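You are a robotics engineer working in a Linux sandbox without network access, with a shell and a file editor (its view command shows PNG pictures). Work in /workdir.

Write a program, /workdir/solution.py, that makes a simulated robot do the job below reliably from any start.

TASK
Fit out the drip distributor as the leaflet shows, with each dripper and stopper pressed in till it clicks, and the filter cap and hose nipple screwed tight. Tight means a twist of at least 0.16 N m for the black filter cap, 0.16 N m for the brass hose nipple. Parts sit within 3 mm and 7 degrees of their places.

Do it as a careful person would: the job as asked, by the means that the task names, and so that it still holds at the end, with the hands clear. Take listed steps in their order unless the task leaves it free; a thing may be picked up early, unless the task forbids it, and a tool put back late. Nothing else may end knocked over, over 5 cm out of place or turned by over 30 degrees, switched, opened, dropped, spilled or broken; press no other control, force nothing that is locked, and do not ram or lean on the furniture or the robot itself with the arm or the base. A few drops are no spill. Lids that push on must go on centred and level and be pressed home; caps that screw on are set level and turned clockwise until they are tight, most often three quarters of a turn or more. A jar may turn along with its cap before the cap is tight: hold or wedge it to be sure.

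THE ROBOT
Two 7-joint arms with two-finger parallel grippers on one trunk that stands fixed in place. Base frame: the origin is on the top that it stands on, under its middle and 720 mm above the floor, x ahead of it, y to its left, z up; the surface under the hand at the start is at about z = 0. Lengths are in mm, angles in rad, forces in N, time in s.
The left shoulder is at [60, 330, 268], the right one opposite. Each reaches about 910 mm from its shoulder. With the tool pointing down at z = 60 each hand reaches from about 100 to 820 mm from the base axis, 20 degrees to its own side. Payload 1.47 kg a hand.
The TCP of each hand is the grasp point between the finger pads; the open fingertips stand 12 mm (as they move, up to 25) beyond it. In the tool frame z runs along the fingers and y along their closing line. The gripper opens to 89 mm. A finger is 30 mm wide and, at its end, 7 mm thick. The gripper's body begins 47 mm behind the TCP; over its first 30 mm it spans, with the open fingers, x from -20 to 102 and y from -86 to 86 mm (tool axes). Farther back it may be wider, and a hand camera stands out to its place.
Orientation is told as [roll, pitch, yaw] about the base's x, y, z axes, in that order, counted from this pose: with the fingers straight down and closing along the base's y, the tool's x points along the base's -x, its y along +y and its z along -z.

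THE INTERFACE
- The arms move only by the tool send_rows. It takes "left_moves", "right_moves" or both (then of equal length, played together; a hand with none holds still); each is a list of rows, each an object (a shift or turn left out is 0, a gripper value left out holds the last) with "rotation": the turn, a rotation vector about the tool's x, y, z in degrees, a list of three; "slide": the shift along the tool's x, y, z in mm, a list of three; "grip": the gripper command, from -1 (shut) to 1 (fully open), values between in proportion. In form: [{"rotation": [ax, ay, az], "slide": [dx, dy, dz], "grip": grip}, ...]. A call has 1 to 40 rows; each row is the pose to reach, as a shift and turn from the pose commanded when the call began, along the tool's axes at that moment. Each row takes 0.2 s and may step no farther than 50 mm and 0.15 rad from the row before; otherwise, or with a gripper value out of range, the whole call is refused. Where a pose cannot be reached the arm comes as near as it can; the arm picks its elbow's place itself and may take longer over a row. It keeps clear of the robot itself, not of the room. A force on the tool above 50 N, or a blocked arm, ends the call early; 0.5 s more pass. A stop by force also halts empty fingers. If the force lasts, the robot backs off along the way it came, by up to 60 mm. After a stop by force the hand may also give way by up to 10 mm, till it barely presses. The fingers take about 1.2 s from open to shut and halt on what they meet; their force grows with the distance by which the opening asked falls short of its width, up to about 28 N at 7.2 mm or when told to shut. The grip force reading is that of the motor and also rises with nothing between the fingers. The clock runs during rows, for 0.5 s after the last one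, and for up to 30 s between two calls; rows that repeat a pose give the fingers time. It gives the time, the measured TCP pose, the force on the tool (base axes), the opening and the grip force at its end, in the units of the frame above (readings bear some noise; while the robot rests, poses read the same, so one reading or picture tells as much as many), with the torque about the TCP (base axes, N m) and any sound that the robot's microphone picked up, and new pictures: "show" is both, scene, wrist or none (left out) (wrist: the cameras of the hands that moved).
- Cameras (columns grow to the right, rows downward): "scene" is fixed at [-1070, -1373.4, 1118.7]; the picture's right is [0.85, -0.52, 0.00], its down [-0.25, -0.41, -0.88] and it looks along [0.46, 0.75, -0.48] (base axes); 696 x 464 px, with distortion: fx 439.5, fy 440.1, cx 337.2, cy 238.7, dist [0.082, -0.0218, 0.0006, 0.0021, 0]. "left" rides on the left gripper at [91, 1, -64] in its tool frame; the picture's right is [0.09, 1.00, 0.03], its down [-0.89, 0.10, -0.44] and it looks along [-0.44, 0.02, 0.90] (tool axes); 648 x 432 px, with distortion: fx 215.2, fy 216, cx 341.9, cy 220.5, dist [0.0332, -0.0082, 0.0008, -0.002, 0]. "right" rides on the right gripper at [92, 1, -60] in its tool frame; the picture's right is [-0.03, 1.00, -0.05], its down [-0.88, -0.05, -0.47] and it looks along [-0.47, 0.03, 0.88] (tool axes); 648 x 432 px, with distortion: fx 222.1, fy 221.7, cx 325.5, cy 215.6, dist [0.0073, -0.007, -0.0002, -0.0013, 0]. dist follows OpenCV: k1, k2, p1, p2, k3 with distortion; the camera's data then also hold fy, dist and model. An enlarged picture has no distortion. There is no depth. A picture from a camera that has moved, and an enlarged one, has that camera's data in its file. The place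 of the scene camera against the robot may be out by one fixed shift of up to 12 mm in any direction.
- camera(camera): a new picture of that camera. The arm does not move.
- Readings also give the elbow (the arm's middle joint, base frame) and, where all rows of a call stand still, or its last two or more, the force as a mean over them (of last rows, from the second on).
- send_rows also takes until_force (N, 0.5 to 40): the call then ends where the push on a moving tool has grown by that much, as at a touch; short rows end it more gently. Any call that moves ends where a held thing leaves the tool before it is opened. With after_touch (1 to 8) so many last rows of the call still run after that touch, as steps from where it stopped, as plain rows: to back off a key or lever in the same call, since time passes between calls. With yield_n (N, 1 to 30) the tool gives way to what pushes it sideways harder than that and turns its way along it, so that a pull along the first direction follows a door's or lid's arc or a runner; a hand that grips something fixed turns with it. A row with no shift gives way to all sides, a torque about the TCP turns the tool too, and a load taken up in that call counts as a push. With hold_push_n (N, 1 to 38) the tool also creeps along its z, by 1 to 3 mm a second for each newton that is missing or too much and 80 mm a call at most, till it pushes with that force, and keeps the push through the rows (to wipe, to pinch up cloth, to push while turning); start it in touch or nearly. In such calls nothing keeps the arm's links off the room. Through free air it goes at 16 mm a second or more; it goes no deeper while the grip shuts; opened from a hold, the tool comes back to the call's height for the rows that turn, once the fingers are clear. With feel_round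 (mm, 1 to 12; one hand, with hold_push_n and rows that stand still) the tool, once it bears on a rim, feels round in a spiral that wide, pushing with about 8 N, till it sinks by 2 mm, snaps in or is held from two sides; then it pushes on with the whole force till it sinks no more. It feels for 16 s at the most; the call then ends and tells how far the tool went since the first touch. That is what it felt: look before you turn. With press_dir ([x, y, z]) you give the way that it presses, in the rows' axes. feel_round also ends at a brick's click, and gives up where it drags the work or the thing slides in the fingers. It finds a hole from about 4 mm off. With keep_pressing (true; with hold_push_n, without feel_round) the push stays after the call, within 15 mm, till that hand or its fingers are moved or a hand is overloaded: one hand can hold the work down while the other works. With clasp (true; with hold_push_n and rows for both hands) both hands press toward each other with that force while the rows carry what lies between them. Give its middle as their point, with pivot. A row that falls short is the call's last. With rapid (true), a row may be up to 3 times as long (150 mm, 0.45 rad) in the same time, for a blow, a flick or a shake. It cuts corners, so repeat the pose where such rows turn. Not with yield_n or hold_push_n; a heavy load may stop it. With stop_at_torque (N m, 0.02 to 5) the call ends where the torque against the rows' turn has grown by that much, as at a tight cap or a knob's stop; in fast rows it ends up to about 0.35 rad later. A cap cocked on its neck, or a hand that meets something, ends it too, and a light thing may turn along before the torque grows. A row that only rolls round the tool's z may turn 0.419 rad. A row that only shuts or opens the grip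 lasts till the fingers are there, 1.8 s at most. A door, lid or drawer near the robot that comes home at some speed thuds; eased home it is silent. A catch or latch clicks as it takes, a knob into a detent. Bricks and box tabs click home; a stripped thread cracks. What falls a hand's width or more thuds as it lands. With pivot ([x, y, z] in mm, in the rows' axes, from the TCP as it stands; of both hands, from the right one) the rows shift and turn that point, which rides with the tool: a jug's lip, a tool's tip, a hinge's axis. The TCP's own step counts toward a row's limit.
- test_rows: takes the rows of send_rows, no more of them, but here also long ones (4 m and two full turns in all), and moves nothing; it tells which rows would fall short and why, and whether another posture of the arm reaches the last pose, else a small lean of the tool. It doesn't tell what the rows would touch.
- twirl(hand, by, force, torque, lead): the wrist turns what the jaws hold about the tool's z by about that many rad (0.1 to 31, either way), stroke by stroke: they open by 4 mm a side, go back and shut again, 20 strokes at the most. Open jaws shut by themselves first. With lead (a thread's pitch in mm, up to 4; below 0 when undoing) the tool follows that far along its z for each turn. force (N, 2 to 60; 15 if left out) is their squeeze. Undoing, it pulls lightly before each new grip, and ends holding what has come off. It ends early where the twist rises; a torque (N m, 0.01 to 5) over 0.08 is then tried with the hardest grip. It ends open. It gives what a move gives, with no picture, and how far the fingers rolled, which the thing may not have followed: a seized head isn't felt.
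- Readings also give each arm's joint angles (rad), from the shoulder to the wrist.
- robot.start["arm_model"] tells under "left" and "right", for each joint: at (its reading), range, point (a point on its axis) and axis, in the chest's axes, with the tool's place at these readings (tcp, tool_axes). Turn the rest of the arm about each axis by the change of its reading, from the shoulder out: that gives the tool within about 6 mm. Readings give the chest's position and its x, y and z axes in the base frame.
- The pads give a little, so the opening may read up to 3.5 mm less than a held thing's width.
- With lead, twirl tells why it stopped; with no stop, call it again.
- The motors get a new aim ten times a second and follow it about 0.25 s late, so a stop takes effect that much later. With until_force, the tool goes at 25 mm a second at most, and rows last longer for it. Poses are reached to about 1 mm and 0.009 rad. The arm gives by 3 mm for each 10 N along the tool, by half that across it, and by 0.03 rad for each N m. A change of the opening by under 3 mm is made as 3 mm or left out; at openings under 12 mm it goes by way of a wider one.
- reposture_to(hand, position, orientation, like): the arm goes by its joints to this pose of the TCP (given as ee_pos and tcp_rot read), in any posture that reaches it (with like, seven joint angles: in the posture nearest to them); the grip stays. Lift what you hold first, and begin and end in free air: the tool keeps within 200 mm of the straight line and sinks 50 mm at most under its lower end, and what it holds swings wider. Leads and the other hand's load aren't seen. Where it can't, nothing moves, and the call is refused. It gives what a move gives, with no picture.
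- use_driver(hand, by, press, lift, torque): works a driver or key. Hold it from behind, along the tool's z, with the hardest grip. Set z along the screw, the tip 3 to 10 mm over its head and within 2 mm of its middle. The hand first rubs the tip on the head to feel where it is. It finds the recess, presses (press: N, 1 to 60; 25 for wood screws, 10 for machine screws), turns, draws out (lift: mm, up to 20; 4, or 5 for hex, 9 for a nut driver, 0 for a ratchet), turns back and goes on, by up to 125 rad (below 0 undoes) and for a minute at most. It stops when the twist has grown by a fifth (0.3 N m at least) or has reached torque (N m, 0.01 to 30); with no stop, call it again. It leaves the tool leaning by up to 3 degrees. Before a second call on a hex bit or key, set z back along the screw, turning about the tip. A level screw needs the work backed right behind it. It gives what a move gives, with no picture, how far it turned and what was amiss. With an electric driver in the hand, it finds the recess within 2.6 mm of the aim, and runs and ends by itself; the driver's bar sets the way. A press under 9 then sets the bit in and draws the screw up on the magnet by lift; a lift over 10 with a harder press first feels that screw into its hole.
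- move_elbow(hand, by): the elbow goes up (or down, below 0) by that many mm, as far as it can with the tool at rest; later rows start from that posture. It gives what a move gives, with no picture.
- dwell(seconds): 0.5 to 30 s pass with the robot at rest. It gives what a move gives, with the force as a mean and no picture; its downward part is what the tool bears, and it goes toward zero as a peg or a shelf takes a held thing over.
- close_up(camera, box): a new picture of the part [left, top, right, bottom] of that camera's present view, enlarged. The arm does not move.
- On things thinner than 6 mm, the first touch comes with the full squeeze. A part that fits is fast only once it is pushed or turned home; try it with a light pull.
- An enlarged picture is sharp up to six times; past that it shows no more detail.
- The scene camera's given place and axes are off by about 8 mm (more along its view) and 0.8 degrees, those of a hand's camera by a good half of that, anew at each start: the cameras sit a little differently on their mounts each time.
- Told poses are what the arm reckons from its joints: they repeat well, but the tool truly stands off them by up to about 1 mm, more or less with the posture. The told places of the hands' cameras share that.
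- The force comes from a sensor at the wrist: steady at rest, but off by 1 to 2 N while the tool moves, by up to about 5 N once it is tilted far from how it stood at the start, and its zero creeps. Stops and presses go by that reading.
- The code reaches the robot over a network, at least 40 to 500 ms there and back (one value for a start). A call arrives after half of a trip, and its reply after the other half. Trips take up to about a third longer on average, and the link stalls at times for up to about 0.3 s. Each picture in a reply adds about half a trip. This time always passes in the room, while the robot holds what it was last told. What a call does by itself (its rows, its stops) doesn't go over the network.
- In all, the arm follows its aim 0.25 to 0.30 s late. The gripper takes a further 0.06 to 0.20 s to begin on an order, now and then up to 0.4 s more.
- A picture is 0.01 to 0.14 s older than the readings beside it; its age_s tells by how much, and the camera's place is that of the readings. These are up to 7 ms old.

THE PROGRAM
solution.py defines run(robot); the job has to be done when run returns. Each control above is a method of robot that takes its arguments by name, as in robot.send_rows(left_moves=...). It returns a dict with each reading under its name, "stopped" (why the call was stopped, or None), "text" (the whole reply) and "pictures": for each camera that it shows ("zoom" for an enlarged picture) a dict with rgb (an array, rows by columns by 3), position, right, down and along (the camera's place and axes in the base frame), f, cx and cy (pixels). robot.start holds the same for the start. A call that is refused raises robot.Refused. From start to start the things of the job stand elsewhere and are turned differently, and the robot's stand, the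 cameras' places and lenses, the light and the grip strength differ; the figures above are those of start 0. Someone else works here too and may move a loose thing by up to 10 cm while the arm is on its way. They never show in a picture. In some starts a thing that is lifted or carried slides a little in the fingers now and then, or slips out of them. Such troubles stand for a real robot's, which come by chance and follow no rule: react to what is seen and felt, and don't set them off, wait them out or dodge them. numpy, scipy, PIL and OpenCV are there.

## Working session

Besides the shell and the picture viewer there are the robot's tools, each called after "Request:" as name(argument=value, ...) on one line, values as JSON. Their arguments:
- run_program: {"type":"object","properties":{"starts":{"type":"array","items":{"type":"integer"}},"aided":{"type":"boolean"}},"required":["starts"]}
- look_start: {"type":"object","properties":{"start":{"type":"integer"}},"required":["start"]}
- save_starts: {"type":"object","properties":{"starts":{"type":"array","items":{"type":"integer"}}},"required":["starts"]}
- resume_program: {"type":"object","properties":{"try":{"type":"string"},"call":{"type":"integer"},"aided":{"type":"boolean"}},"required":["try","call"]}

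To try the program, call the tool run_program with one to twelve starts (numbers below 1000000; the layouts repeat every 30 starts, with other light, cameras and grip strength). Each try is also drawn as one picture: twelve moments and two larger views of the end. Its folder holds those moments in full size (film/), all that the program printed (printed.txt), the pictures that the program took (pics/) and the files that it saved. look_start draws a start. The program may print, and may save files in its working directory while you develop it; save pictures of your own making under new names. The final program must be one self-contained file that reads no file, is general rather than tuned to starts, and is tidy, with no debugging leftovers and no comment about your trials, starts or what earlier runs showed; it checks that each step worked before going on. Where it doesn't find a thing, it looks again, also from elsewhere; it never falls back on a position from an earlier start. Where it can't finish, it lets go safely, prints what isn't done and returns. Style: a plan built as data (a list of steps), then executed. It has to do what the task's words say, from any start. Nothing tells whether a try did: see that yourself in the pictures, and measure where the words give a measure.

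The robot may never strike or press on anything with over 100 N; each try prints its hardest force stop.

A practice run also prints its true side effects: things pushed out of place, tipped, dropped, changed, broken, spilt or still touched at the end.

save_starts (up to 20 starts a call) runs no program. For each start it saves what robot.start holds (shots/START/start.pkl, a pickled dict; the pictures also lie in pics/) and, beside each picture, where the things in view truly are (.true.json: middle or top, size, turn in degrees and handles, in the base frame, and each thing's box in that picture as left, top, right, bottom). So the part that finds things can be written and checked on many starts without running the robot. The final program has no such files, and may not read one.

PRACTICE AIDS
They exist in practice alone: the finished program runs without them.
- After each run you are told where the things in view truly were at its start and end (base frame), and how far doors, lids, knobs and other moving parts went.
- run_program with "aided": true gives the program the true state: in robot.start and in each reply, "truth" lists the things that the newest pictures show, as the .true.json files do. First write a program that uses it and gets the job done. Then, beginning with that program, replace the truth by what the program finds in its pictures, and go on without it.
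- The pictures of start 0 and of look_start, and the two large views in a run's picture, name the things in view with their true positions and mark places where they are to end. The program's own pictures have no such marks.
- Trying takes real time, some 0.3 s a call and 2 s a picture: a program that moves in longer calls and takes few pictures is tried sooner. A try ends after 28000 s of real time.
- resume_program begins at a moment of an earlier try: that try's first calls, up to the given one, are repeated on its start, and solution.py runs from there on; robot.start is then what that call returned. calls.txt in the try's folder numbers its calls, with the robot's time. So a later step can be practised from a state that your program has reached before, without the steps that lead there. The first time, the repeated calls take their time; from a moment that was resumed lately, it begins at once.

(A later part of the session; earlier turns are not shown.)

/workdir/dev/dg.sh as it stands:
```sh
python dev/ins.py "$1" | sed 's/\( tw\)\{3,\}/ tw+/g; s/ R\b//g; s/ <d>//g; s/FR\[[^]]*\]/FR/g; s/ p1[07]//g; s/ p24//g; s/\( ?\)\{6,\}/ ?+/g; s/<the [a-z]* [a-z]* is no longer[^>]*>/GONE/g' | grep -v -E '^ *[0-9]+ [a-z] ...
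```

Request:
run_program(starts=[249,226,235,237,213,215,220,221,222,223])

```text
start 249: the program ran to its end; ended at 1570 s after 1056 calls; force stops 0; side effects: none; picture: runs/053_start249/film.png
truly, at the start (base frame, mm): red dripper middle [-21.0, -481.0, 5.0], turned 89.0 degrees; green dripper middle [338.0, -587.0, 5.0], turned -132.0 degrees; white stopper middle [242.0, -608.0, 3.0], turned -14.0 degrees; red dripper middle [215.0, -518.0, 17.0], turned -138.0 degrees; blue dripper middle [87.0, -484.0, 5.0], turned -120.0 degrees; white stopper middle [345.0, -521.0, 3.0], turned -135.0 degrees; red dripper middle [74.0, -431.0, 5.0], turned -91.0 degrees; blue dripper middle [56.0, -564.0, 5.0], turned 103.0 degrees; black filter cap middle [328.0, -113.0, 13.0], turned 18.0 degrees; brass hose nipple middle [308.0, -205.0, 7.0], turned 149.0 degrees; steel hoop middle [391.0, 95.0, 3.0], turned -143.0 degrees; drip distributor leaflet middle [592.0, -254.0, 126.0], turned -78.0 degrees; brass spreader middle [113.0, -643.0, 5.0], turned -106.0 degrees; pressing plate middle [264.0, 150.0, 41.0], turned -65.0 degrees; black piston nut middle [240.0, -737.0, 3.0], turned -126.0 degrees; split leather middle [165.0, -908.0, 1.0], turned -38.0 degrees
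truly, at the end (base frame, mm): red dripper middle [246.0, -371.0, 50.0], turned 41.0 degrees; green dripper middle [248.0, -284.0, 50.0], turned 4.0 degrees; white stopper middle [247.0, -328.0, 46.0], turned 16.0 degrees; red dripper middle [204.0, -327.0, 50.0], turned -53.0 degrees; blue dripper middle [206.0, -240.0, 50.0], turned 49.0 degrees; white stopper middle [205.0, -283.0, 46.0], turned 20.0 degrees; red dripper middle [250.0, -241.0, 50.0], turned 56.0 degrees; blue dripper middle [203.0, -370.0, 50.0], turned -14.0 degrees; black filter cap middle [244.0, -181.0, 60.0], turned -130.0 degrees; brass hose nipple middle [201.0, -149.0, 50.0], turned 8.0 degrees; berry press pan middle [259.0, 398.0, 90.0], turned -92.0 degrees
The drip distributor is fitted out.

start 226: the program ran to its end; ended at 2438 s after 1576 calls; force stops 1, the hardest at 66 N; side effects: none; picture: runs/053_start226/film.png
truly, at the start (base frame, mm): mesh filter middle [82.0, 736.0, 19.0], turned 106.0 degrees; red dripper middle [442.0, 221.0, 1.0], turned 178.0 degrees; green dripper middle [2.0, 203.0, 1.0], turned 103.0 degrees; red dripper middle [169.0, 128.0, 1.0], turned 96.0 degrees; blue dripper middle [379.0, 267.0, 1.0], turned -13.0 degrees; white stopper middle [271.0, 100.0, -1.0], turned 93.0 degrees; red dripper middle [210.0, 263.0, 8.0], turned 48.0 degrees; blue dripper middle [380.0, 200.0, 1.0], turned -24.0 degrees; black filter cap middle [326.0, 477.0, 11.0], turned 93.0 degrees; brass hose nipple middle [367.0, 337.0, 3.0], turned 114.0 degrees; drip distributor leaflet middle [551.0, 503.0, 126.0], turned -99.0 degrees; pump piston leaflet middle [532.0, -7.0, 126.0], turned -86.0 degrees; black piston nut middle [391.0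, -17.0, -2.0], turned -91.0 degrees; red valve disc middle [303.0, 20.0, -4.0], turned -61.0 degrees; brass spreader middle [197.0, 56.0, 1.0], turned -97.0 degrees; new leather middle [367.0, -227.0, -3.0], turned -122.0 degrees
truly, at the end (base frame, mm): red dripper middle [256.0, 466.0, 53.0], turned -142.0 degrees; green dripper middle [260.0, 418.0, 53.0], turned -48.0 degrees; white stopper middle [211.0, 414.0, 48.0], turned -4.0 degrees; red dripper middle [215.0, 365.0, 53.0], turned -78.0 degrees; blue dripper middle [218.0, 316.0, 53.0], turned -25.0 degrees; white stopper middle [264.0, 369.0, 48.0], turned 1.0 degrees; red dripper middle [267.0, 320.0, 53.0], turned -162.0 degrees; blue dripper middle [207.0, 463.0, 53.0], turned -4.0 degrees; black filter cap middle [242.0, 533.0, 64.0], turned 50.0 degrees; brass hose nipple middle [191.0, 564.0, 53.0], turned -52.0 degrees
The drip distributor is fitted out.

start 235: the program ran to its end; ended at 1621 s after 978 calls; force stops 0; side effects: none; picture: runs/053_start235/film.png
truly, at the start (base frame, mm): mesh filter middle [177.0, 774.0, 22.0], turned 110.0 degrees; red dripper middle [55.0, 234.0, 3.0], turned 95.0 degrees; green dripper middle [322.0, 277.0, 3.0], turned 7.0 degrees; white stopper middle [345.0, 92.0, 1.0], turned -94.0 degrees; red dripper middle [456.0, 261.0, 3.0], turned 138.0 degrees; blue dripper middle [181.0, 277.0, 14.0], turned -6.0 degrees; white stopper middle [395.0, 274.0, 1.0], turned -25.0 degrees; red dripper middle [3.0, 210.0, 3.0], turned -166.0 degrees; black filter cap middle [363.0, 564.0, 13.0], turned -55.0 degrees; brass hose nipple middle [106.0, 727.0, 6.0], turned -67.0 degrees; pump piston leaflet middle [489.0, -29.0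, 116.0], turned -92.0 degrees; pressing plate middle [246.0, 887.0, 43.0], turned -95.0 degrees; black piston nut middle [315.0, -53.0, 0.0], turned -57.0 degrees; red valve disc middle [289.0, 74.0, -2.0], turned -81.0 degrees; steel hoop middle [425.0, 828.0, 0.0], turned -48.0 degrees; red yoke middle [305.0, 977.0, 0.0], turned -14.0 degrees
truly, at the end (base frame, mm): red dripper middle [270.0, 474.0, 56.0], turned -40.0 degrees; green dripper middle [268.0, 424.0, 56.0], turned 72.0 degrees; white stopper middle [266.0, 374.0, 51.0], turned 18.0 degrees; red dripper middle [216.0, 376.0, 56.0], turned -78.0 degrees; blue dripper middle [220.0, 476.0, 56.0], turned 24.0 degrees; white stopper middle [218.0, 426.0, 51.0], turned -94.0 degrees; red dripper middle [264.0, 325.0, 56.0], turned -42.0 degrees; blue dripper middle [214.0, 327.0, 56.0], turned -68.0 degrees; black filter cap middle [264.0, 542.0, 67.0], turned 141.0 degrees; brass hose nipple middle [215.0, 580.0, 56.0], turned -59.0 degrees; wire guard middle [452.0, -370.0, 44.0], turned 178.0 degrees
The drip distributor is fitted out.

start 237: the program ran to its end; ended at 1549 s after 946 calls; force stops 0; side effects: none; picture: runs/053_start237/film.png
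truly, at the start (base frame, mm): mesh filter middle [198.0, 301.0, 26.0], turned 116.0 degrees; green dripper middle [136.0, 206.0, 8.0], turned 175.0 degrees; white stopper middle [392.0, 99.0, 5.0], turned 84.0 degrees; blue dripper middle [186.0, 44.0, 8.0], turned -139.0 degrees; white stopper middle [132.0, 148.0, 5.0], turned 144.0 degrees; red dripper middle [442.0, 136.0, 10.0], turned 1.0 degrees; blue dripper middle [345.0, 167.0, 17.0], turned 57.0 degrees; black filter cap middle [178.0, 556.0, 17.0], turned -140.0 degrees; brass hose nipple middle [390.0, 401.0, 10.0], turned 10.0 degrees; pressing plate middle [359.0, 716.0, 45.0], turned -88.0 degrees; pump piston leaflet middle [510.0, -149.0, 136.0], turned -97.0 degrees; red valve disc middle [315.0, -21.0, 2.0], turned -93.0 degrees; steel hoop middle [501.0, 707.0, 4.0], turned -65.0 degrees; drip distributor leaflet middle [614.0, 305.0, 136.0], turned -93.0 degrees; brass spreader middle [255.0, 27.0, 8.0], turned -115.0 degrees; black piston nut middle [317.0, -188.0, 5.0], turned -126.0 degrees
truly, at the end (base frame, mm): red dripper middle [313.0, 223.0, 60.0], turned -176.0 degrees; green dripper middle [325.0, 321.0, 60.0], turned 4.0 degrees; white stopper middle [319.0, 272.0, 55.0], turned 27.0 degrees; red dripper middle [270.0, 278.0, 60.0], turned -18.0 degrees; blue dripper middle [265.0, 229.0, 60.0], turned -150.0 degrees; white stopper middle [276.0, 326.0, 55.0], turned 5.0 degrees; red dripper middle [331.0, 369.0, 60.0], turned 11.0 degrees; blue dripper middle [282.0, 375.0, 60.0], turned -93.0 degrees; black filter cap middle [330.0, 437.0, 71.0], turned -55.0 degrees; brass hose nipple middle [285.0, 478.0, 60.0], turned -52.0 degrees; wire guard middle [446.0, -486.0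, 48.0], turned 173.0 degrees; short wall middle [450.0, -458.0, 48.0], turned 173.0 degrees
The drip distributor is fitted out.

start 213: the program ran to its end; ended at 1557 s after 1072 calls; force stops 0; side effects: none; picture: runs/053_start213/film.png
truly, at the start (base frame, mm): mesh filter middle [27.0, 549.0, 20.0], turned 148.0 degrees; red dripper middle [376.0, 205.0, 4.0], turned -100.0 degrees; green dripper middle [184.0, 82.0, 4.0], turned -133.0 degrees; white stopper middle [327.0, 103.0, 2.0], turned -78.0 degrees; red dripper middle [173.0, 212.0, 4.0], turned 173.0 degrees; blue dripper middle [109.0, 150.0, 4.0], turned 148.0 degrees; white stopper middle [277.0, 53.0, 2.0], turned 96.0 degrees; red dripper middle [47.0, 158.0, 4.0], turned -118.0 degrees; blue dripper middle [125.0, 204.0, 4.0], turned 25.0 degrees; black filter cap middle [203.0, 612.0, 13.0], turned -5.0 degrees; brass hose nipple middle [318.0, 520.0, 6.0], turned -85.0 degrees; pump piston leaflet middle [521.0, -52.0, 137.0], turned -85.0 degrees; pressing plate middle [146.0, 823.0, 45.0], turned -63.0 degrees; red valve disc middle [331.0, 29.0, -1.0], turned -67.0 degrees; steel hoop middle [306.0, 753.0, 2.0], turned -108.0 degrees; black piston nut middle [379.0, -126.0, 2.0], turned -109.0 degrees
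truly, at the end (base frame, mm): red dripper middle [198.0, 321.0, 51.0], turned -5.0 degrees; green dripper middle [239.0, 370.0, 51.0], turned -40.0 degrees; white stopper middle [194.0, 366.0, 47.0], turned 28.0 degrees; red dripper middle [247.0, 281.0, 51.0], turned -48.0 degrees; blue dripper middle [190.0, 411.0, 51.0], turned 85.0 degrees; white stopper middle [243.0, 325.0, 47.0], turned -87.0 degrees; red dripper middle [235.0, 415.0, 51.0], turned -34.0 degrees; blue dripper middle [203.0, 277.0, 51.0], turned -60.0 degrees; black filter cap middle [221.0, 475.0, 62.0], turned 162.0 degrees; brass hose nipple middle [174.0, 503.0, 51.0], turned -167.0 degrees
The drip distributor is fitted out.

start 215: the program ran to its end; ended at 2208 s after 1259 calls; force stops 0; side effects: none; picture: runs/053_start215/film.png
truly, at the start (base frame, mm): mesh filter middle [37.0, 523.0, 17.0], turned 140.0 degrees; red dripper middle [359.0, 91.0, 1.0], turned 77.0 degrees; white stopper middle [139.0, 230.0, 0.0], turned -43.0 degrees; red dripper middle [272.0, 82.0, 1.0], turned -131.0 degrees; red dripper middle [439.0, 268.0, 1.0], turned -31.0 degrees; blue dripper middle [232.0, 252.0, 1.0], turned -91.0 degrees; black filter cap middle [345.0, 319.0, 10.0], turned 16.0 degrees; brass hose nipple middle [333.0, 494.0, 4.0], turned -31.0 degrees; pump piston leaflet middle [528.0, -16.0, 123.0], turned -83.0 degrees; red valve disc middle [363.0, 17.0, -3.0], turned -58.0 degrees; drip distributor leaflet middle [480.0, 548.0, 123.0], turned -78.0 degrees; brass spreader middle [261.0, 24.0, 3.0], turned -71.0 degrees; black piston nut middle [376.0, -83.0, 0.0], turned -74.0 degrees; new leather middle [352.0, -175.0, -1.0], turned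 -25.0 degrees; split leather middle [266.0, -189.0, -1.0], turned -136.0 degrees
truly, at the end (base frame, mm): red dripper middle [196.0, 351.0, 47.0], turned -17.0 degrees; green dripper middle [233.0, 399.0, 47.0], turned -49.0 degrees; white stopper middle [238.0, 357.0, 43.0], turned 37.0 degrees; red dripper middle [243.0, 314.0, 47.0], turned -40.0 degrees; blue dripper middle [201.0, 309.0, 47.0], turned -54.0 degrees; white stopper middle [191.0, 394.0, 43.0], turned 13.0 degrees; red dripper middle [228.0, 442.0, 47.0], turned -71.0 degrees; blue dripper middle [186.0, 436.0, 47.0], turned 176.0 degrees; black filter cap middle [214.0, 499.0, 57.0], turned -142.0 degrees; brass hose nipple middle [167.0, 524.0, 47.0], turned 3.0 degrees
The drip distributor is fitted out.

start 220: the program ran to its end; ended at 1664 s after 1121 calls; force stops 0; side effects: none; picture: runs/053_start220/film.png
truly, at the start (base frame, mm): mesh filter middle [231.0, 684.0, 18.0], turned -31.0 degrees; red dripper middle [133.0, 175.0, 1.0], turned -157.0 degrees; green dripper middle [487.0, 192.0, 1.0], turned 75.0 degrees; white stopper middle [173.0, 126.0, -1.0], turned 149.0 degrees; red dripper middle [421.0, 210.0, 1.0], turned -2.0 degrees; blue dripper middle [285.0, 231.0, 1.0], turned 7.0 degrees; red dripper middle [378.0, 51.0, 1.0], turned -59.0 degrees; blue dripper middle [138.0, 263.0, 1.0], turned -142.0 degrees; black filter cap middle [446.0, 519.0, 10.0], turned -109.0 degrees; pump piston leaflet middle [500.0, -90.0, 118.0], turned -97.0 degrees; red valve disc middle [332.0, -31.0, -5.0], turned -40.0 degrees; drip distributor leaflet middle [648.0, 443.0, 118.0], turned -113.0 degrees; black piston nut middle [354.0, -135.0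, -2.0], turned -42.0 degrees; brass spreader middle [238.0, 45.0, 0.0], turned -141.0 degrees; steel hoop middle [508.0, 754.0, -1.0], turned -48.0 degrees; pressing plate middle [297.0, 820.0, 41.0], turned -83.0 degrees
truly, at the end (base frame, mm): red dripper middle [304.0, 288.0, 50.0], turned -56.0 degrees; green dripper middle [315.0, 381.0, 50.0], turned -78.0 degrees; white stopper middle [269.0, 387.0, 46.0], turned 178.0 degrees; red dripper middle [321.0, 428.0, 50.0], turned -92.0 degrees; blue dripper middle [274.0, 433.0, 50.0], turned -41.0 degrees; white stopper middle [310.0, 334.0, 46.0], turned -43.0 degrees; red dripper middle [263.0, 340.0, 50.0], turned -42.0 degrees; blue dripper middle [257.0, 293.0, 50.0], turned 173.0 degrees; black filter cap middle [321.0, 492.0, 61.0], turned -102.0 degrees; brass hose nipple middle [278.0, 532.0, 50.0], turned -92.0 degrees; wire guard middle [435.0, -427.0, 41.0], turned 173.0 degrees; short wall middle [439.0, -399.0, 41.0], turned 173.0 degrees
The drip distributor is fitted out.

start 221: the program ran to its end; ended at 1549 s after 1012 calls; force stops 0; side effects: none; picture: runs/053_start221/film.png
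truly, at the start (base frame, mm): mesh filter middle [110.0, 689.0, 16.0], turned 45.0 degrees; red dripper middle [383.0, 124.0, 0.0], turned 180.0 degrees; green dripper middle [69.0, 191.0, 0.0], turned -45.0 degrees; white stopper middle [184.0, 146.0, -2.0], turned 87.0 degrees; red dripper middle [324.0, 119.0, 0.0], turned -13.0 degrees; blue dripper middle [220.0, 287.0, 0.0], turned -52.0 degrees; white stopper middle [402.0, 237.0, -2.0], turned -61.0 degrees; red dripper middle [475.0, 275.0, 0.0], turned 99.0 degrees; blue dripper middle [195.0, 176.0, 0.0], turned 88.0 degrees; black filter cap middle [418.0, 551.0, 8.0], turned 120.0 degrees; brass hose nipple middle [178.0, 552.0, 2.0], turned 12.0 degrees; pump piston leaflet middle [520.0, -25.0, 129.0], turned -94.0 degrees; red valve disc middle [294.0, 12.0, -5.0], turned -48.0 degrees; brass spreader middle [258.0, 99.0, 0.0], turned -50.0 degrees; black piston nut middle [284.0, -55.0, -2.0], turned -59.0 degrees; drip distributor leaflet middle [638.0, 494.0, 129.0], turned -90.0 degrees
truly, at the end (base frame, mm): red dripper middle [260.0, 395.0, 46.0], turned -78.0 degrees; green dripper middle [307.0, 436.0, 46.0], turned -33.0 degrees; white stopper middle [304.0, 392.0, 42.0], turned -4.0 degrees; red dripper middle [301.0, 348.0, 46.0], turned -12.0 degrees; blue dripper middle [266.0, 483.0, 46.0], turned 24.0 degrees; white stopper middle [263.0, 439.0, 42.0], turned -115.0 degrees; red dripper middle [310.0, 480.0, 46.0], turned -64.0 degrees; blue dripper middle [257.0, 350.0, 46.0], turned -64.0 degrees; black filter cap middle [306.0, 541.0, 56.0], turned 43.0 degrees; brass hose nipple middle [264.0, 575.0, 46.0], turned -7.0 degrees
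The drip distributor is fitted out.

start 222: the program ran to its end; ended at 1695 s after 1037 calls; force stops 0; side effects: none; picture: runs/053_start222/film.png
truly, at the start (base frame, mm): mesh filter middle [155.0, -253.0, 23.0], turned 106.0 degrees; red dripper middle [155.0, -486.0, 5.0], turned 84.0 degrees; green dripper middle [64.0, -583.0, 5.0], turned -136.0 degrees; white stopper middle [149.0, -701.0, 3.0], turned -128.0 degrees; red dripper middle [353.0, -631.0, 5.0], turned -41.0 degrees; blue dripper middle [432.0, -682.0, 5.0], turned 158.0 degrees; white stopper middle [107.0, -497.0, 3.0], turned 167.0 degrees; red dripper middle [215.0, -627.0, 5.0], turned 5.0 degrees; blue dripper middle [132.0, -554.0, 5.0], turned -5.0 degrees; black filter cap middle [351.0, -214.0, 15.0], turned -81.0 degrees; brass hose nipple middle [96.0, -112.0, 7.0], turned 40.0 degrees; steel hoop middle [420.0, 62.0, 2.0], turned -104.0 degrees; drip distributor leaflet middle [576.0, -233.0, 124.0], turned -102.0 degrees; pressing plate middle [217.0, 83.0, 42.0], turned -85.0 degrees; red yoke middle [301.0, 183.0, 2.0], turned -3.0 degrees; brass spreader middle [247.0, -700.0, 4.0], turned -95.0 degrees
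truly, at the end (base frame, mm): red dripper middle [258.0, -389.0, 57.0], turned -90.0 degrees; green dripper middle [303.0, -335.0, 57.0], turned 49.0 degrees; white stopper middle [254.0, -340.0, 53.0], turned -31.0 degrees; red dripper middle [312.0, -434.0, 57.0], turned 15.0 degrees; blue dripper middle [250.0, -290.0, 57.0], turned -27.0 degrees; white stopper middle [308.0, -385.0, 53.0], turned 26.0 degrees; red dripper middle [299.0, -286.0, 57.0], turned -30.0 degrees; blue dripper middle [262.0, -439.0, 57.0], turned -117.0 degrees; black filter cap middle [285.0, -219.0, 69.0], turned -81.0 degrees; brass hose nipple middle [232.0, -188.0, 57.0], turned 5.0 degrees; brass spreader middle [247.0, -700.0, 4.0], turned -95.0 degrees; berry press pan middle [233.0, 347.0, 85.0], turned -85.0 degrees
The drip distributor is fitted out.

start 223: the program ran to its end; ended at 1668 s after 1062 calls; force stops 0; side effects: none; picture: runs/053_start223/film.png
truly, at the start (base frame, mm): red dripper middle [334.0, -490.0, 2.0], turned -79.0 degrees; green dripper middle [448.0, -510.0, 2.0], turned 123.0 degrees; white stopper middle [273.0, -355.0, 0.0], turned -107.0 degrees; red dripper middle [443.0, -336.0, 2.0], turned 149.0 degrees; blue dripper middle [273.0, -473.0, 1.0], turned -136.0 degrees; white stopper middle [485.0, -319.0, 0.0], turned 34.0 degrees; red dripper middle [392.0, -459.0, 2.0], turned 144.0 degrees; blue dripper middle [429.0, -396.0, 2.0], turned 173.0 degrees; black filter cap middle [443.0, -201.0, 10.0], turned 125.0 degrees; brass hose nipple middle [365.0, -112.0, 4.0], turned -147.0 degrees; drip distributor leaflet middle [626.0, -128.0, 136.0], turned -79.0 degrees; pump piston leaflet middle [603.0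, -614.0, 136.0], turned -83.0 degrees; red valve disc middle [389.0, -607.0, -3.0], turned -142.0 degrees; brass spreader middle [258.0, -537.0, 3.0], turned -38.0 degrees; steel hoop middle [397.0, 195.0, 0.0], turned -55.0 degrees; black piston nut middle [453.0, -700.0, 0.0], turned -40.0 degrees
truly, at the end (base frame, mm): mesh filter middle [291.0, -97.0, 44.0], turned 99.0 degrees; red dripper middle [320.0, -284.0, 48.0], turned 26.0 degrees; green dripper middle [310.0, -198.0, 48.0], turned 41.0 degrees; white stopper middle [267.0, -203.0, 43.0], turned 27.0 degrees; red dripper middle [272.0, -246.0, 48.0], turned 38.0 degrees; blue dripper middle [277.0, -289.0, 48.0], turned 4.0 degrees; white stopper middle [315.0, -241.0, 43.0], turned 1.0 degrees; red dripper middle [305.0, -155.0, 48.0], turned -40.0 degrees; blue dripper middle [262.0, -160.0, 48.0], turned -174.0 degrees; black filter cap middle [290.0, -97.0, 58.0], turned -84.0 degrees; brass hose nipple middle [243.0, -71.0, 48.0], turned 131.0 degrees; berry press leaflet middle [560.0, 519.0, 136.0], turned -83.0 degrees; berry press pan middle [222.0, 479.0, 82.0], turned -83.0 degrees
The drip distributor is fitted out.
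```

```bash
cd /workdir && sh dev/dg.sh '053*' 500; grep -n -B12 -A12 "STOP" runs/053_start226/log.txt | cut -c1-210 | head -70
```

```text
053_start213
 1153 green dripper |r r75 laid |r d-45 <the right hand fell short> t11.5 FR snap
 1275 white stopper |l r-90 laid |l d-30 t5. H2.16 p15 p22 snap p28
 1398 white stopper ? |l r90 laid |r d-30 t6.9 B B B <the right hand fell short> H1.96 p15 p22 snap p28
 1557 END 313 MB 149.32
053_start215
 409 mesh filter ? ? ? |l d-45 t21.2 H0.58
 542 filter cap |l d-30 GONE ? |l d-30 t15.9 FR tw+ H-0.63
 920 red dripper |r d-30 <the right hand fell short> t12.7 FR snap
 1171 blue dripper |r r-90 skew72 laid |l r90 laid |l d65 t6. H1.55 p15 p22 snap p28
 1391 blue dripper |r r60 laid |r d65 t11.3 FR H1.55 p15 snap p22
 1581 green dripper |l r60 laid |r d-30 t13.9 FR <the right hand fell short> H1.65 p15 p22 snap p28
 1756 white stopper ? |r s40 ? ? |r r-90 laid |r r90 laid |l d-30 t4.7 H1.5 p15 p22 snap p28
 2208 END 306 MB 187.55
053_start220
 581 red dripper |l r-90 laid |r d65 t12.3 FR snap pop H2.0 snap p15
 704 red dripper |r d65 t12.2 FR H2.3 p15 p22 snap p28
 868 blue dripper |r s40 ? |l s-20 |r r-90 laid |l d-30 t5.4 snap
 1064 blue dripper ? |l r70 skew-88 laid |r d65 t12.6 FR H2.1 p15 p22 p28 p33 snap p38
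 1327 white stopper |r r90 laid |r r90 laid |l d-37 t14.1 FR H1.89 p15 p22 p28 snap p33
 1664 END 304 MB 160.52
053_start221
 1222 white stopper |l r-90 STOP <the left arm was stopped: stopped (left > ? |l r-120 laid |l r90 laid |l d-30 t5.2 snap
 1549 END 304 MB 161.24
053_start222
 560 filter cap |l d-15 t9.6 tw+ H-1.35 t8.3 FR tw+ H-0.95
 1265 blue dripper |r d-45 STOP <the right arm was stopped: stopped (righ> |r d-45 t5.3 snap
 1694 END 299 MB 141.17
053_start223
 641 red dripper |r s0 |r r-90 laid |l d-30 t5.4 snap
 773 red dripper ? |r r-90 laid |l d-30 t11.9 FR H2.69 p15 p22 p28 snap p33
 1047 blue dripper |r r-90 laid |l d-30 t12.4 FR H2.79 p15 p22 p28 snap p33
 1313 green dripper |r r90 laid |l d-30 t4.7 H2.49 p15 p22 p28 snap p33
 1668 END 311 MB 158.48
053_start226
 423 filter cap |l d-30 t17.8 FR tw+ H-1.47 t9.1 FR tw+ H-1.27
 792 red dripper |r r-120 <the fingers met something on their way t> |r r-120 <the fingers met something on their way t> |r r-110 skew18 <the fingers met something on their way t> |r s20 |r r-110 skew35 laid |r d65 t13.1 FR snap
 1234 red dripper |r d30 t10.6 <the red dripper did not go into its seat> t10.5 <the red dripper did not go into its seat> laid ? |l r90 laid |l d-30 t4.4 snap
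 1559 blue dripper |r r-75 laid |r d65 STOP <the right arm was stopped: stopped (righ> ? |l d-45 t12.6 FR B B B H0.85 p15 p22 snap p28
 1880 white stopper |l r135 B |l r-130 skew-72 B |l r130 skew72 B |l s40 |l r-135 B |l r135 B |l r-120 B |l s-40 <the left hand fell short> |l s40 ? |l s-40 B |l s-40 |l r150 B |l s-20 B |l s-40 B |l s-40 |l r-130 skew72 laid |r r-90 laid |l d-37 t14.6 snap FR
 2279 white stopper ? ? |r r-90 laid |l d-45 t4.6 H3.46 p15 p22 snap STOP p28
 2438 END 307 MB 321.62
053_start235
 592 red dripper |l d-45 t17.9 snap FR
 797 red dripper |l r-120 laid |r d65 t14.8 FR H2.35 p15 p22 p28 snap p33
 1118 green dripper <neither hand gets at the green dripper> <neither hand gets at the green dripper> |r s-20 |l s0 t13.3 |l d-45 t17.8 FR snap
 1319 white stopper ? |l r-90 STOP <the left arm was stopped: stopped (left > ? |l r110 skew88 laid |r d-30 t4.5 snap
 1490 white stopper |l d-45 t17.5 FR <the white stopper did not go into its se> t18.2 FR H2.37 p15 p22 snap p28
 1621 END 309 MB 169.1
053_start237
 976 blue dripper |l r-90 laid |r d-37 B t4.2 snap
 1312 white stopper |r r90 laid |l d-30 t13.6 snap FR
 1549 END 309 MB 138.24
053_start249
 786 red dripper |r r50 skew-72 laid |l d-30 t12.3 FR H3.11 p15 p22 snap p28
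 942 blue dripper |r r-120 laid |l d-30 t16. FR H3.21 p15 p22 snap p28
 1086 blue dripper |r r60 laid |r d-30 t14.1 FR <the blue dripper did not go into its sea> STOP <the right hand was stopped: stopped in r> H3.11 p15 snap p22
 1570 END 319 MB 155.87
221-1570 identify blue dripper [378. 266.   6.] [377.9 267.5   2. ] h167 e0 m0.99 #69
222-1570  choose right 5.83 rough phi-75 skew-0 play16
223-1585   hover [ 0.3 -0.1 -0. ] [ 0.   0.  -0.2] m0.97 s0.97 #70
224-1592   took -0.18
225-1592   hand [ 0.1 -0.1  0.5] [ 0.  -1.  -0.2] m0.81 s0.94 #71
226-1602   touch 3 [0.2 0.3 4.2]
227-1605   laid
228-1623 identify blue dripper [380. 336.   2.] [367.3 348.9   2. ] h-135 e0 m0.98 #72
229-1623  choose right 9.37 direct phi65 skew0 play10
230-1639   hover [ 2.5  0.8 -0.1] [0. 0. 0.] m0.86 s0.98 #73
231-1646   took -0.18
232-1646   hand [0.6 0.3 0.8] [-0.   0.3 -0.1] m0.87 s0.79 #74
233:1650   STOP reposture_to stopped (right hand): the held thing left the tool; the commanded pose is now the measured one [-0.4 -0.3  0.4]
234-1650 TROUBLE the right arm was stopped: stopped (right hand): the held thing left the tool; the commanded pose is now the measured one
235-1673 identify blue dripper [331.8 334.9   2.9] None #75
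236-1680 identify blue dripper [386. 372.   6.] [385.8 369.4   2. ] h-118 e0 m0.97 #76
237-1680  choose left 9.08 direct phi-45 skew0 play10
238-1686   hover [-0.2  0.2 -0. ] [ 0.   0.  -0.1] m0.93 s1.04 #77
239-1692   took -0.58
240-1692   hand [-1.  -0.  -0.3] [ 0.1 -0.6 -0.1] m0.91 s0.98 #78
241-1699   hand [-0.8  0.3 -0.4] [-0.  -1.1  0. ] m0.91 s0.17 #79
242-1699   seat [ 0.3 -1.2  0.6] #80
243-1706   touch 4 [-0.3 -0.2 12.6]
244-1724   push 9 {'feel_round': 4} [228.4 298.   65.7] [ 7.9 10.5  7.4] [0.0, -0.4, -0.4]
245-1727   push 10 {} [228.4 298.   65.7] [ 7.4 10.6  7.7] {}
--
365-2391   touch 4 [-0.2  0.2  4.6]
366-2393   push 10 {} [285.8 362.6  65.8] [-2.7  0.4 10.3] {}
367-2395   push 17 {} [285.8 362.4  65.8] [-2.6 -0.6 19.6] {}
368-2398   push 24 {} [286.  362.1  65.5] [-1.7  1.2 25.9] {}
369-2400   push 24 {} [286.  362.2  65.5] [-1.6  1.1 23.4] {}
370-2405   check [-0.6  1.2 -1.9] [ 0.  -0.3 -0. ] m0.59 s0.52 #118
371-2419   over right 105 12
372-2424   touch 3 [-0.3  0.1 10.5]
373-2424   height 3.46
374-2426   push 15 {} [265.1 364.7  87.6] [-2.3 -9.1 14.6] {}
375-2428   push 22 {} [265.4 364.4  87.3] [ -3.4 -11.2  23. ] {}
376-2429   HEARD snap send_rows
377:2429   STOP send_rows stopped in row 3 (right hand): the force on the tool passed its limit at 66 N (the readings are from after the stop); the commande [-1.1 -2.2  1.4]
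378-2429   push 28 {} [265.7 364.7  86.9] [-1.1 -2.2  1.4] {}
379-2438 END 307 MB 321.62
```

Request:
run_program(starts=[227,228,229,230,231,232,234,236,238,239])

```text
start 227: the program ran to its end; ended at 1612 s after 1100 calls; force stops 0; side effects: none; picture: runs/054_start227/film.png
truly, at the start (base frame, mm): mesh filter middle [156.0, -198.0, 24.0], turned 77.0 degrees; red dripper middle [334.0, -445.0, 8.0], turned -26.0 degrees; green dripper middle [56.0, -500.0, 8.0], turned -151.0 degrees; white stopper middle [303.0, -582.0, 6.0], turned 46.0 degrees; red dripper middle [418.0, -603.0, 8.0], turned 127.0 degrees; blue dripper middle [406.0, -417.0, 8.0], turned -138.0 degrees; white stopper middle [451.0, -462.0, 6.0], turned 126.0 degrees; red dripper middle [213.0, -443.0, 8.0], turned 66.0 degrees; blue dripper middle [175.0, -516.0, 8.0], turned 88.0 degrees; black filter cap middle [406.0, -224.0, 16.0], turned 174.0 degrees; brass hose nipple middle [73.0, -108.0, 10.0], turned 144.0 degrees; steel hoop middle [372.0, 71.0, 7.0], turned -129.0 degrees; brass spreader middle [244.0, -676.0, 9.0], turned -117.0 degrees; pressing plate middle [229.0, 174.0, 49.0], turned -114.0 degrees; drip distributor leaflet middle [630.0, -194.0, 139.0], turned -90.0 degrees
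truly, at the end (base frame, mm): mesh filter middle [297.0, -188.0, 50.0], turned 77.0 degrees; red dripper middle [323.0, -373.0, 53.0], turned 104.0 degrees; green dripper middle [314.0, -288.0, 53.0], turned -4.0 degrees; white stopper middle [318.0, -330.0, 49.0], turned -3.0 degrees; red dripper middle [310.0, -246.0, 53.0], turned 15.0 degrees; blue dripper middle [267.0, -250.0, 53.0], turned -4.0 degrees; white stopper middle [272.0, -292.0, 49.0], turned 27.0 degrees; red dripper middle [276.0, -335.0, 53.0], turned 31.0 degrees; blue dripper middle [280.0, -377.0, 53.0], turned -56.0 degrees; black filter cap middle [296.0, -188.0, 63.0], turned -63.0 degrees; brass hose nipple middle [251.0, -162.0, 53.0], turned -50.0 degrees; berry press pan middle [238.0, 390.0, 89.0], turned -84.0 degrees; berry press leaflet middle [576.0, 425.0, 139.0], turned -84.0 degrees
The drip distributor is fitted out.

start 228: the program ran to its end; ended at 1755 s after 1102 calls; force stops 0; side effects: none; picture: runs/054_start228/film.png
truly, at the start (base frame, mm): mesh filter middle [169.0, 612.0, 22.0], turned 154.0 degrees; green dripper middle [218.0, 95.0, 4.0], turned 15.0 degrees; white stopper middle [156.0, 39.0, 3.0], turned -93.0 degrees; red dripper middle [392.0, 212.0, 4.0], turned -55.0 degrees; blue dripper middle [93.0, 236.0, 4.0], turned -113.0 degrees; white stopper middle [512.0, 186.0, 2.0], turned 89.0 degrees; black filter cap middle [407.0, 463.0, 14.0], turned 164.0 degrees; brass hose nipple middle [351.0, 502.0, 7.0], turned -175.0 degrees; pump piston leaflet middle [517.0, -52.0, 121.0], turned -89.0 degrees; drip distributor leaflet middle [581.0, 465.0, 121.0], turned -80.0 degrees; red valve disc middle [329.0,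 -17.0, -1.0], turned -79.0 degrees; black piston nut middle [290.0, -75.0, 1.0], turned -68.0 degrees; new leather middle [351.0, -148.0, 0.0], turned -106.0 degrees; brass spreader middle [208.0, 13.0, 4.0], turned -58.0 degrees; short wall middle [498.0, -366.0, 45.0], turned -179.0 degrees
truly, at the end (base frame, mm): red dripper middle [223.0, 340.0, 56.0], turned -125.0 degrees; green dripper middle [271.0, 389.0, 55.0], turned -71.0 degrees; white stopper middle [223.0, 388.0, 51.0], turned -12.0 degrees; red dripper middle [272.0, 293.0, 56.0], turned -70.0 degrees; blue dripper middle [224.0, 292.0, 56.0], turned -47.0 degrees; white stopper middle [272.0, 341.0, 51.0], turned -27.0 degrees; red dripper middle [270.0, 437.0, 56.0], turned -41.0 degrees; blue dripper middle [222.0, 437.0, 56.0], turned -50.0 degrees; black filter cap middle [261.0, 503.0, 67.0], turned 124.0 degrees; brass hose nipple middle [212.0, 537.0, 56.0], turned 57.0 degrees; wire guard middle [499.0, -394.0, 45.0], turned -179.0 degrees
The drip distributor is fitted out.

start 229: the program ran to its end; ended at 1776 s after 1192 calls; force stops 0; side effects: none; picture: runs/054_start229/film.png
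truly, at the start (base frame, mm): mesh filter middle [317.0, 698.0, 25.0], turned -49.0 degrees; red dripper middle [495.0, 221.0, 8.0], turned 149.0 degrees; green dripper middle [287.0, 287.0, 8.0], turned 148.0 degrees; white stopper middle [410.0, 114.0, 6.0], turned 130.0 degrees; red dripper middle [333.0, 287.0, 8.0], turned -45.0 degrees; blue dripper middle [249.0, 165.0, 8.0], turned -124.0 degrees; white stopper middle [429.0, 271.0, 6.0], turned 21.0 degrees; red dripper middle [414.0, 185.0, 8.0], turned -84.0 degrees; brass hose nipple middle [469.0, 453.0, 10.0], turned 59.0 degrees; drip distributor leaflet middle [672.0, 438.0, 121.0], turned -97.0 degrees; pump piston leaflet middle [529.0, -24.0, 121.0], turned -93.0 degrees; red valve disc middle [350.0, 64.0, 3.0], turned -68.0 degrees; black piston nut middle [377.0, -57.0, 5.0], turned -106.0 degrees; new leather middle [352.0, -127.0, 4.0], turned -139.0 degrees; brass spreader middle [190.0, 59.0, 8.0], turned -68.0 degrees; split leather middle [225.0, -147.0, 4.0], turned -107.0 degrees
truly, at the end (base frame, mm): red dripper middle [317.0, 481.0, 56.0], turned -35.0 degrees; green dripper middle [314.0, 436.0, 56.0], turned -53.0 degrees; white stopper middle [269.0, 438.0, 51.0], turned 80.0 degrees; red dripper middle [309.0, 345.0, 56.0], turned -84.0 degrees; blue dripper middle [272.0, 483.0, 56.0], turned 147.0 degrees; white stopper middle [312.0, 391.0, 51.0], turned 13.0 degrees; red dripper middle [266.0, 393.0, 56.0], turned 16.0 degrees; blue dripper middle [264.0, 348.0, 56.0], turned -64.0 degrees; black filter cap middle [313.0, 543.0, 66.0], turned 17.0 degrees; brass hose nipple middle [269.0, 578.0, 56.0], turned -123.0 degrees
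The drip distributor is fitted out.

start 230: the program ran to its end; ended at 1707 s after 1089 calls; force stops 0; side effects: none; picture: runs/054_start230/film.png
truly, at the start (base frame, mm): mesh filter middle [441.0, 348.0, 17.0], turned -49.0 degrees; red dripper middle [426.0, 96.0, 1.0], turned 136.0 degrees; green dripper middle [379.0, -3.0, 1.0], turned -74.0 degrees; red dripper middle [370.0, -60.0, 1.0], turned -17.0 degrees; white stopper middle [224.0, 25.0, -1.0], turned 147.0 degrees; red dripper middle [167.0, 167.0, 1.0], turned 153.0 degrees; blue dripper middle [359.0, 145.0, 1.0], turned 16.0 degrees; black filter cap middle [395.0, 429.0, 9.0], turned -150.0 degrees; brass hose nipple middle [468.0, 446.0, 3.0], turned 60.0 degrees; pump piston leaflet middle [500.0, -168.0, 128.0], turned -94.0 degrees; red valve disc middle [334.0, -114.0, -3.0], turned -93.0 degrees; steel hoop middle [478.0, 696.0, 0.0], turned -75.0 degrees; pressing plate middle [281.0, 751.0, 43.0], turned -103.0 degrees; drip distributor leaflet middle [654.0, 277.0, 128.0], turned -97.0 degrees; black piston nut middle [254.0, -213.0, -1.0], turned -151.0 degrees; brass spreader middle [172.0, 3.0, 2.0], turned -45.0 degrees
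truly, at the end (base frame, mm): red dripper middle [296.0, 340.0, 46.0], turned -33.0 degrees; green dripper middle [293.0, 297.0, 46.0], turned -28.0 degrees; white stopper middle [289.0, 254.0, 42.0], turned 4.0 degrees; red dripper middle [246.0, 258.0, 46.0], turned -22.0 degrees; blue dripper middle [243.0, 215.0, 46.0], turned -11.0 degrees; white stopper middle [250.0, 300.0, 42.0], turned -79.0 degrees; red dripper middle [286.0, 211.0, 46.0], turned -91.0 degrees; blue dripper middle [253.0, 343.0, 46.0], turned -94.0 degrees; black filter cap middle [293.0, 399.0, 56.0], turned 141.0 degrees; brass hose nipple middle [252.0, 433.0, 46.0], turned 34.0 degrees; short wall middle [452.0, -479.0, 43.0], turned 176.0 degrees; wire guard middle [450.0, -507.0, 43.0], turned 176.0 degrees
The drip distributor is fitted out.

start 231: the program ran to its end; ended at 1440 s after 946 calls; force stops 0; side effects: none; picture: runs/054_start231/film.png
truly, at the start (base frame, mm): mesh filter middle [124.0, -133.0, 19.0], turned 145.0 degrees; red dripper middle [69.0, -460.0, 1.0], turned 47.0 degrees; green dripper middle [302.0, -549.0, 1.0], turned 149.0 degrees; white stopper middle [416.0, -454.0, -1.0], turned 161.0 degrees; blue dripper middle [247.0, -423.0, 3.0], turned 29.0 degrees; white stopper middle [379.0, -406.0, -1.0], turned -114.0 degrees; red dripper middle [377.0, -602.0, 1.0], turned -28.0 degrees; blue dripper middle [44.0, -570.0, 1.0], turned 101.0 degrees; black filter cap middle [336.0, -98.0, 10.0], turned 93.0 degrees; brass hose nipple middle [189.0, -50.0, 3.0], turned -4.0 degrees; drip distributor leaflet middle [554.0, -215.0, 130.0], turned -83.0 degrees; brass spreader middle [161.0, -622.0, 0.0], turned -138.0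 degrees; steel hoop middle [371.0, 144.0, -2.0], turned -46.0 degrees; black piston nut middle [276.0, -740.0, -2.0], turned -93.0 degrees; red valve disc middle [262.0, -668.0, -5.0], turned -56.0 degrees; pressing plate middle [220.0, 114.0, 41.0], turned -119.0 degrees
truly, at the end (base frame, mm): mesh filter middle [240.0, -160.0, 48.0], turned 162.0 degrees; red dripper middle [250.0, -225.0, 52.0], turned -29.0 degrees; green dripper middle [252.0, -273.0, 52.0], turned 25.0 degrees; white stopper middle [204.0, -275.0, 47.0], turned 46.0 degrees; red dripper middle [207.0, -323.0, 52.0], turned -56.0 degrees; blue dripper middle [202.0, -227.0, 52.0], turned 4.0 degrees; white stopper middle [255.0, -321.0, 47.0], turned 40.0 degrees; red dripper middle [257.0, -369.0, 52.0], turned 48.0 degrees; blue dripper middle [209.0, -371.0, 52.0], turned 0.0 degrees; black filter cap middle [239.0, -159.0, 63.0], turned -82.0 degrees; brass hose nipple middle [189.0, -127.0, 52.0], turned -4.0 degrees; berry press leaflet middle [549.0, 427.0, 130.0], turned -87.0 degrees; berry press pan middle [210.0, 411.0, 83.0], turned -87.0 degrees
The drip distributor is fitted out.

start 232: the program ran to its end; ended at 1670 s after 1010 calls; force stops 0; side effects: none; picture: runs/054_start232/film.png
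truly, at the start (base frame, mm): mesh filter middle [449.0, 624.0, 17.0], turned 7.0 degrees; red dripper middle [320.0, 75.0, 0.0], turned 96.0 degrees; green dripper middle [209.0, 79.0, 0.0], turned 69.0 degrees; white stopper middle [125.0, 223.0, -1.0], turned 108.0 degrees; blue dripper middle [414.0, 230.0, 1.0], turned 146.0 degrees; white stopper middle [147.0, 153.0, -1.0], turned 171.0 degrees; red dripper middle [276.0, 63.0, 1.0], turned 37.0 degrees; blue dripper middle [502.0, 183.0, 1.0], turned -16.0 degrees; black filter cap middle [169.0, 598.0, 9.0], turned 18.0 degrees; brass hose nipple middle [375.0, 455.0, 3.0], turned 144.0 degrees; pump piston leaflet middle [525.0, -69.0, 122.0], turned -89.0 degrees; black piston nut middle [363.0, -62.0, -2.0], turned -112.0 degrees; red valve disc middle [259.0, -7.0, -4.0], turned -63.0 degrees; drip distributor leaflet middle [641.0, 460.0, 122.0], turned -84.0 degrees; brass spreader middle [197.0, -11.0, 0.0], turned -65.0 degrees; steel hoop middle [416.0, 793.0, -2.0], turned -87.0 degrees
truly, at the end (base frame, mm): red dripper middle [276.0, 283.0, 48.0], turned -156.0 degrees; green dripper middle [275.0, 372.0, 48.0], turned -35.0 degrees; white stopper middle [276.0, 328.0, 43.0], turned -30.0 degrees; red dripper middle [231.0, 327.0, 48.0], turned -59.0 degrees; blue dripper middle [232.0, 282.0, 48.0], turned -125.0 degrees; white stopper middle [230.0, 372.0, 43.0], turned 12.0 degrees; red dripper middle [274.0, 417.0, 48.0], turned -109.0 degrees; blue dripper middle [229.0, 416.0, 48.0], turned -148.0 degrees; black filter cap middle [265.0, 478.0, 58.0], turned 7.0 degrees; brass hose nipple middle [219.0, 509.0, 48.0], turned 84.0 degrees
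The drip distributor is fitted out.

start 234: the program ran to its end; ended at 1363 s after 1110 calls; force stops 0; side effects: none; picture: runs/054_start234/film.png
truly, at the start (base frame, mm): mesh filter middle [340.0, 567.0, 16.0], turned 157.0 degrees; red dripper middle [104.0, 220.0, 0.0], turned -137.0 degrees; green dripper middle [289.0, 96.0, 0.0], turned -1.0 degrees; white stopper middle [119.0, 178.0, -2.0], turned -23.0 degrees; red dripper middle [35.0, 199.0, 0.0], turned -77.0 degrees; blue dripper middle [351.0, 34.0, 0.0], turned 7.0 degrees; white stopper middle [343.0, 171.0, -2.0], turned -78.0 degrees; red dripper middle [219.0, 83.0, 0.0], turned -164.0 degrees; blue dripper middle [384.0, 243.0, 0.0], turned 84.0 degrees; brass hose nipple middle [303.0, 512.0, 2.0], turned -73.0 degrees; pump piston leaflet middle [512.0, -46.0, 133.0], turned -84.0 degrees; drip distributor leaflet middle [544.0, 492.0, 133.0], turned -70.0 degrees; red valve disc middle [312.0, -35.0, -5.0], turned -70.0 degrees; black piston nut middle [273.0, -123.0, -2.0], turned -89.0 degrees; new leather middle [348.0, -159.0, -4.0], turned -72.0 degrees; brass spreader middle [147.0, 58.0, 0.0], turned -78.0 degrees
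truly, at the end (base frame, mm): red dripper middle [104.0, 220.0, 0.0], turned -137.0 degrees; green dripper middle [289.0, 96.0, 0.0], turned -1.0 degrees; white stopper middle [119.0, 178.0, -2.0], turned -23.0 degrees; red dripper middle [35.0, 199.0, 0.0], turned -77.0 degrees; blue dripper middle [351.0, 34.0, 0.0], turned 7.0 degrees; white stopper middle [343.0, 171.0, -2.0], turned -78.0 degrees; red dripper middle [219.0, 83.0, 0.0], turned -164.0 degrees; blue dripper middle [384.0, 243.0, 0.0], turned 84.0 degrees; black filter cap middle [205.0, 474.0, 63.0], turned 155.0 degrees; brass hose nipple middle [159.0, 500.0, 45.0], turned 14.0 degrees
Stopped: no loose filter cap was found. Not done: filter cap at the well, red dripper at the back port 1, red dripper at the front port 3, red dripper at the back port 4, blue dripper at the front port 1, blue dripper at the front port 4, green dripper at the back port 2, white stopper at the front port 2, white stopper at the back port 3.

start 236: the program ran to its end; ended at 2381 s after 1490 calls; force stops 1, the hardest at 50 N; side effects: none; picture: runs/054_start236/film.png
truly, at the start (base frame, mm): mesh filter middle [211.0, -126.0, 23.0], turned -21.0 degrees; red dripper middle [328.0, -678.0, 5.0], turned 150.0 degrees; green dripper middle [500.0, -520.0, 5.0], turned -18.0 degrees; white stopper middle [323.0, -635.0, 3.0], turned 7.0 degrees; red dripper middle [149.0, -529.0, 5.0], turned -57.0 degrees; blue dripper middle [287.0, -659.0, 5.0], turned -90.0 degrees; white stopper middle [408.0, -643.0, 3.0], turned 86.0 degrees; red dripper middle [247.0, -641.0, 5.0], turned -22.0 degrees; blue dripper middle [136.0, -695.0, 7.0], turned 89.0 degrees; black filter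 cap middle [417.0, -181.0, 15.0], turned -151.0 degrees; brass hose nipple middle [363.0, -278.0, 7.0], turned -161.0 degrees; drip distributor leaflet middle [572.0, -216.0, 124.0], turned -88.0 degrees; steel hoop middle [411.0, 66.0, 2.0], turned -79.0 degrees; pressing plate middle [174.0, 91.0, 41.0], turned -59.0 degrees; brass spreader middle [226.0, -739.0, 4.0], turned -48.0 degrees; red yoke middle [305.0, 214.0, 3.0], turned 7.0 degrees
truly, at the end (base frame, mm): red dripper middle [253.0, -415.0, 57.0], turned -51.0 degrees; green dripper middle [298.0, -362.0, 57.0], turned 71.0 degrees; white stopper middle [301.0, -411.0, 52.0], turned -124.0 degrees; red dripper middle [294.0, -313.0, 57.0], turned -74.0 degrees; blue dripper middle [257.0, -463.0, 57.0], turned -35.0 degrees; white stopper middle [249.0, -366.0, 52.0], turned 12.0 degrees; red dripper middle [305.0, -459.0, 57.0], turned -4.0 degrees; blue dripper middle [245.0, -317.0, 57.0], turned -48.0 degrees; black filter cap middle [280.0, -247.0, 68.0], turned 86.0 degrees; brass hose nipple middle [228.0, -216.0, 57.0], turned 37.0 degrees
The drip distributor is fitted out.

start 238: the program ran to its end; ended at 1746 s after 1056 calls; force stops 0; side effects: none; picture: runs/054_start238/film.png
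truly, at the start (base frame, mm): mesh filter middle [217.0, 25.0, 24.0], turned 130.0 degrees; red dripper middle [333.0, -545.0, 7.0], turned 113.0 degrees; green dripper middle [410.0, -587.0, 7.0], turned 45.0 degrees; white stopper middle [147.0, -507.0, 5.0], turned 84.0 degrees; red dripper middle [145.0, -454.0, 7.0], turned -83.0 degrees; blue dripper middle [268.0, -533.0, 7.0], turned 152.0 degrees; white stopper middle [232.0, -418.0, 5.0], turned 108.0 degrees; red dripper middle [462.0, -424.0, 7.0], turned 172.0 degrees; blue dripper middle [198.0, -584.0, 7.0], turned 180.0 degrees; black filter cap middle [53.0, -193.0, 16.0], turned 68.0 degrees; brass hose nipple middle [429.0, -214.0, 10.0], turned -153.0 degrees; drip distributor leaflet middle [611.0, -99.0, 140.0], turned -87.0 degrees; brass spreader middle [285.0, -595.0, 7.0], turned -126.0 degrees; steel hoop middle [372.0, 184.0, 5.0], turned -91.0 degrees; red valve disc middle [318.0, -661.0, 2.0], turned -68.0 degrees; split leather middle [256.0, -944.0, 3.0], turned -69.0 degrees
truly, at the end (base frame, mm): mesh filter middle [265.0, -153.0, 53.0], turned 166.0 degrees; red dripper middle [243.0, -309.0, 56.0], turned 42.0 degrees; green dripper middle [284.0, -259.0, 56.0], turned 41.0 degrees; white stopper middle [289.0, -304.0, 51.0], turned 16.0 degrees; red dripper middle [293.0, -350.0, 56.0], turned 48.0 degrees; blue dripper middle [234.0, -218.0, 56.0], turned -23.0 degrees; white stopper middle [239.0, -263.0, 51.0], turned 12.0 degrees; red dripper middle [279.0, -213.0, 56.0], turned -11.0 degrees; blue dripper middle [248.0, -354.0, 56.0], turned -105.0 degrees; black filter cap middle [265.0, -152.0, 66.0], turned -5.0 degrees; berry press leaflet middle [544.0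, 455.0, 140.0], turned -84.0 degrees; berry press pan middle [206.0, 421.0, 98.0], turned -84.0 degrees
The drip distributor is fitted out.

start 239: the program ran to its end; ended at 1577 s after 1098 calls; force stops 0; side effects: none; picture: runs/054_start239/film.png
truly, at the start (base frame, mm): mesh filter middle [198.0, 26.0, 26.0], turned 178.0 degrees; red dripper middle [336.0, -383.0, 9.0], turned 180.0 degrees; green dripper middle [268.0, -532.0, 9.0], turned 170.0 degrees; white stopper middle [319.0, -539.0, 7.0], turned -25.0 degrees; red dripper middle [201.0, -395.0, 9.0], turned -171.0 degrees; blue dripper middle [390.0, -375.0, 9.0], turned 32.0 degrees; white stopper middle [128.0, -490.0, 7.0], turned -49.0 degrees; red dripper middle [122.0, -549.0, 11.0], turned 108.0 degrees; blue dripper middle [450.0, -365.0, 11.0], turned 113.0 degrees; black filter cap middle [101.0, -162.0, 18.0], turned -16.0 degrees; brass hose nipple middle [383.0, -56.0, 11.0], turned 39.0 degrees; drip distributor leaflet middle [606.0, -209.0, 132.0], turned -96.0 degrees; brass spreader middle [185.0, -569.0, 8.0], turned -54.0 degrees; split leather middle [206.0, -879.0, 4.0], turned -95.0 degrees; steel hoop middle [369.0, 172.0, 6.0], turned -100.0 degrees; pressing plate middle [204.0, 138.0, 47.0], turned -118.0 degrees
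truly, at the end (base frame, mm): mesh filter middle [251.0, -128.0, 56.0], turned -158.0 degrees; red dripper middle [218.0, -290.0, 59.0], turned 2.0 degrees; green dripper middle [264.0, -240.0, 59.0], turned 20.0 degrees; white stopper middle [216.0, -242.0, 55.0], turned -17.0 degrees; red dripper middle [268.0, -336.0, 59.0], turned 17.0 degrees; blue dripper middle [220.0, -338.0, 59.0], turned -15.0 degrees; white stopper middle [266.0, -288.0, 55.0], turned 12.0 degrees; red dripper middle [262.0, -192.0, 59.0], turned 139.0 degrees; black filter cap middle [251.0, -128.0, 70.0], turned -67.0 degrees; berry press pan middle [225.0, 444.0, 101.0], turned -88.0 degrees; berry press leaflet middle [564.0, 458.0, 132.0], turned -88.0 degrees
The drip distributor is fitted out.
```

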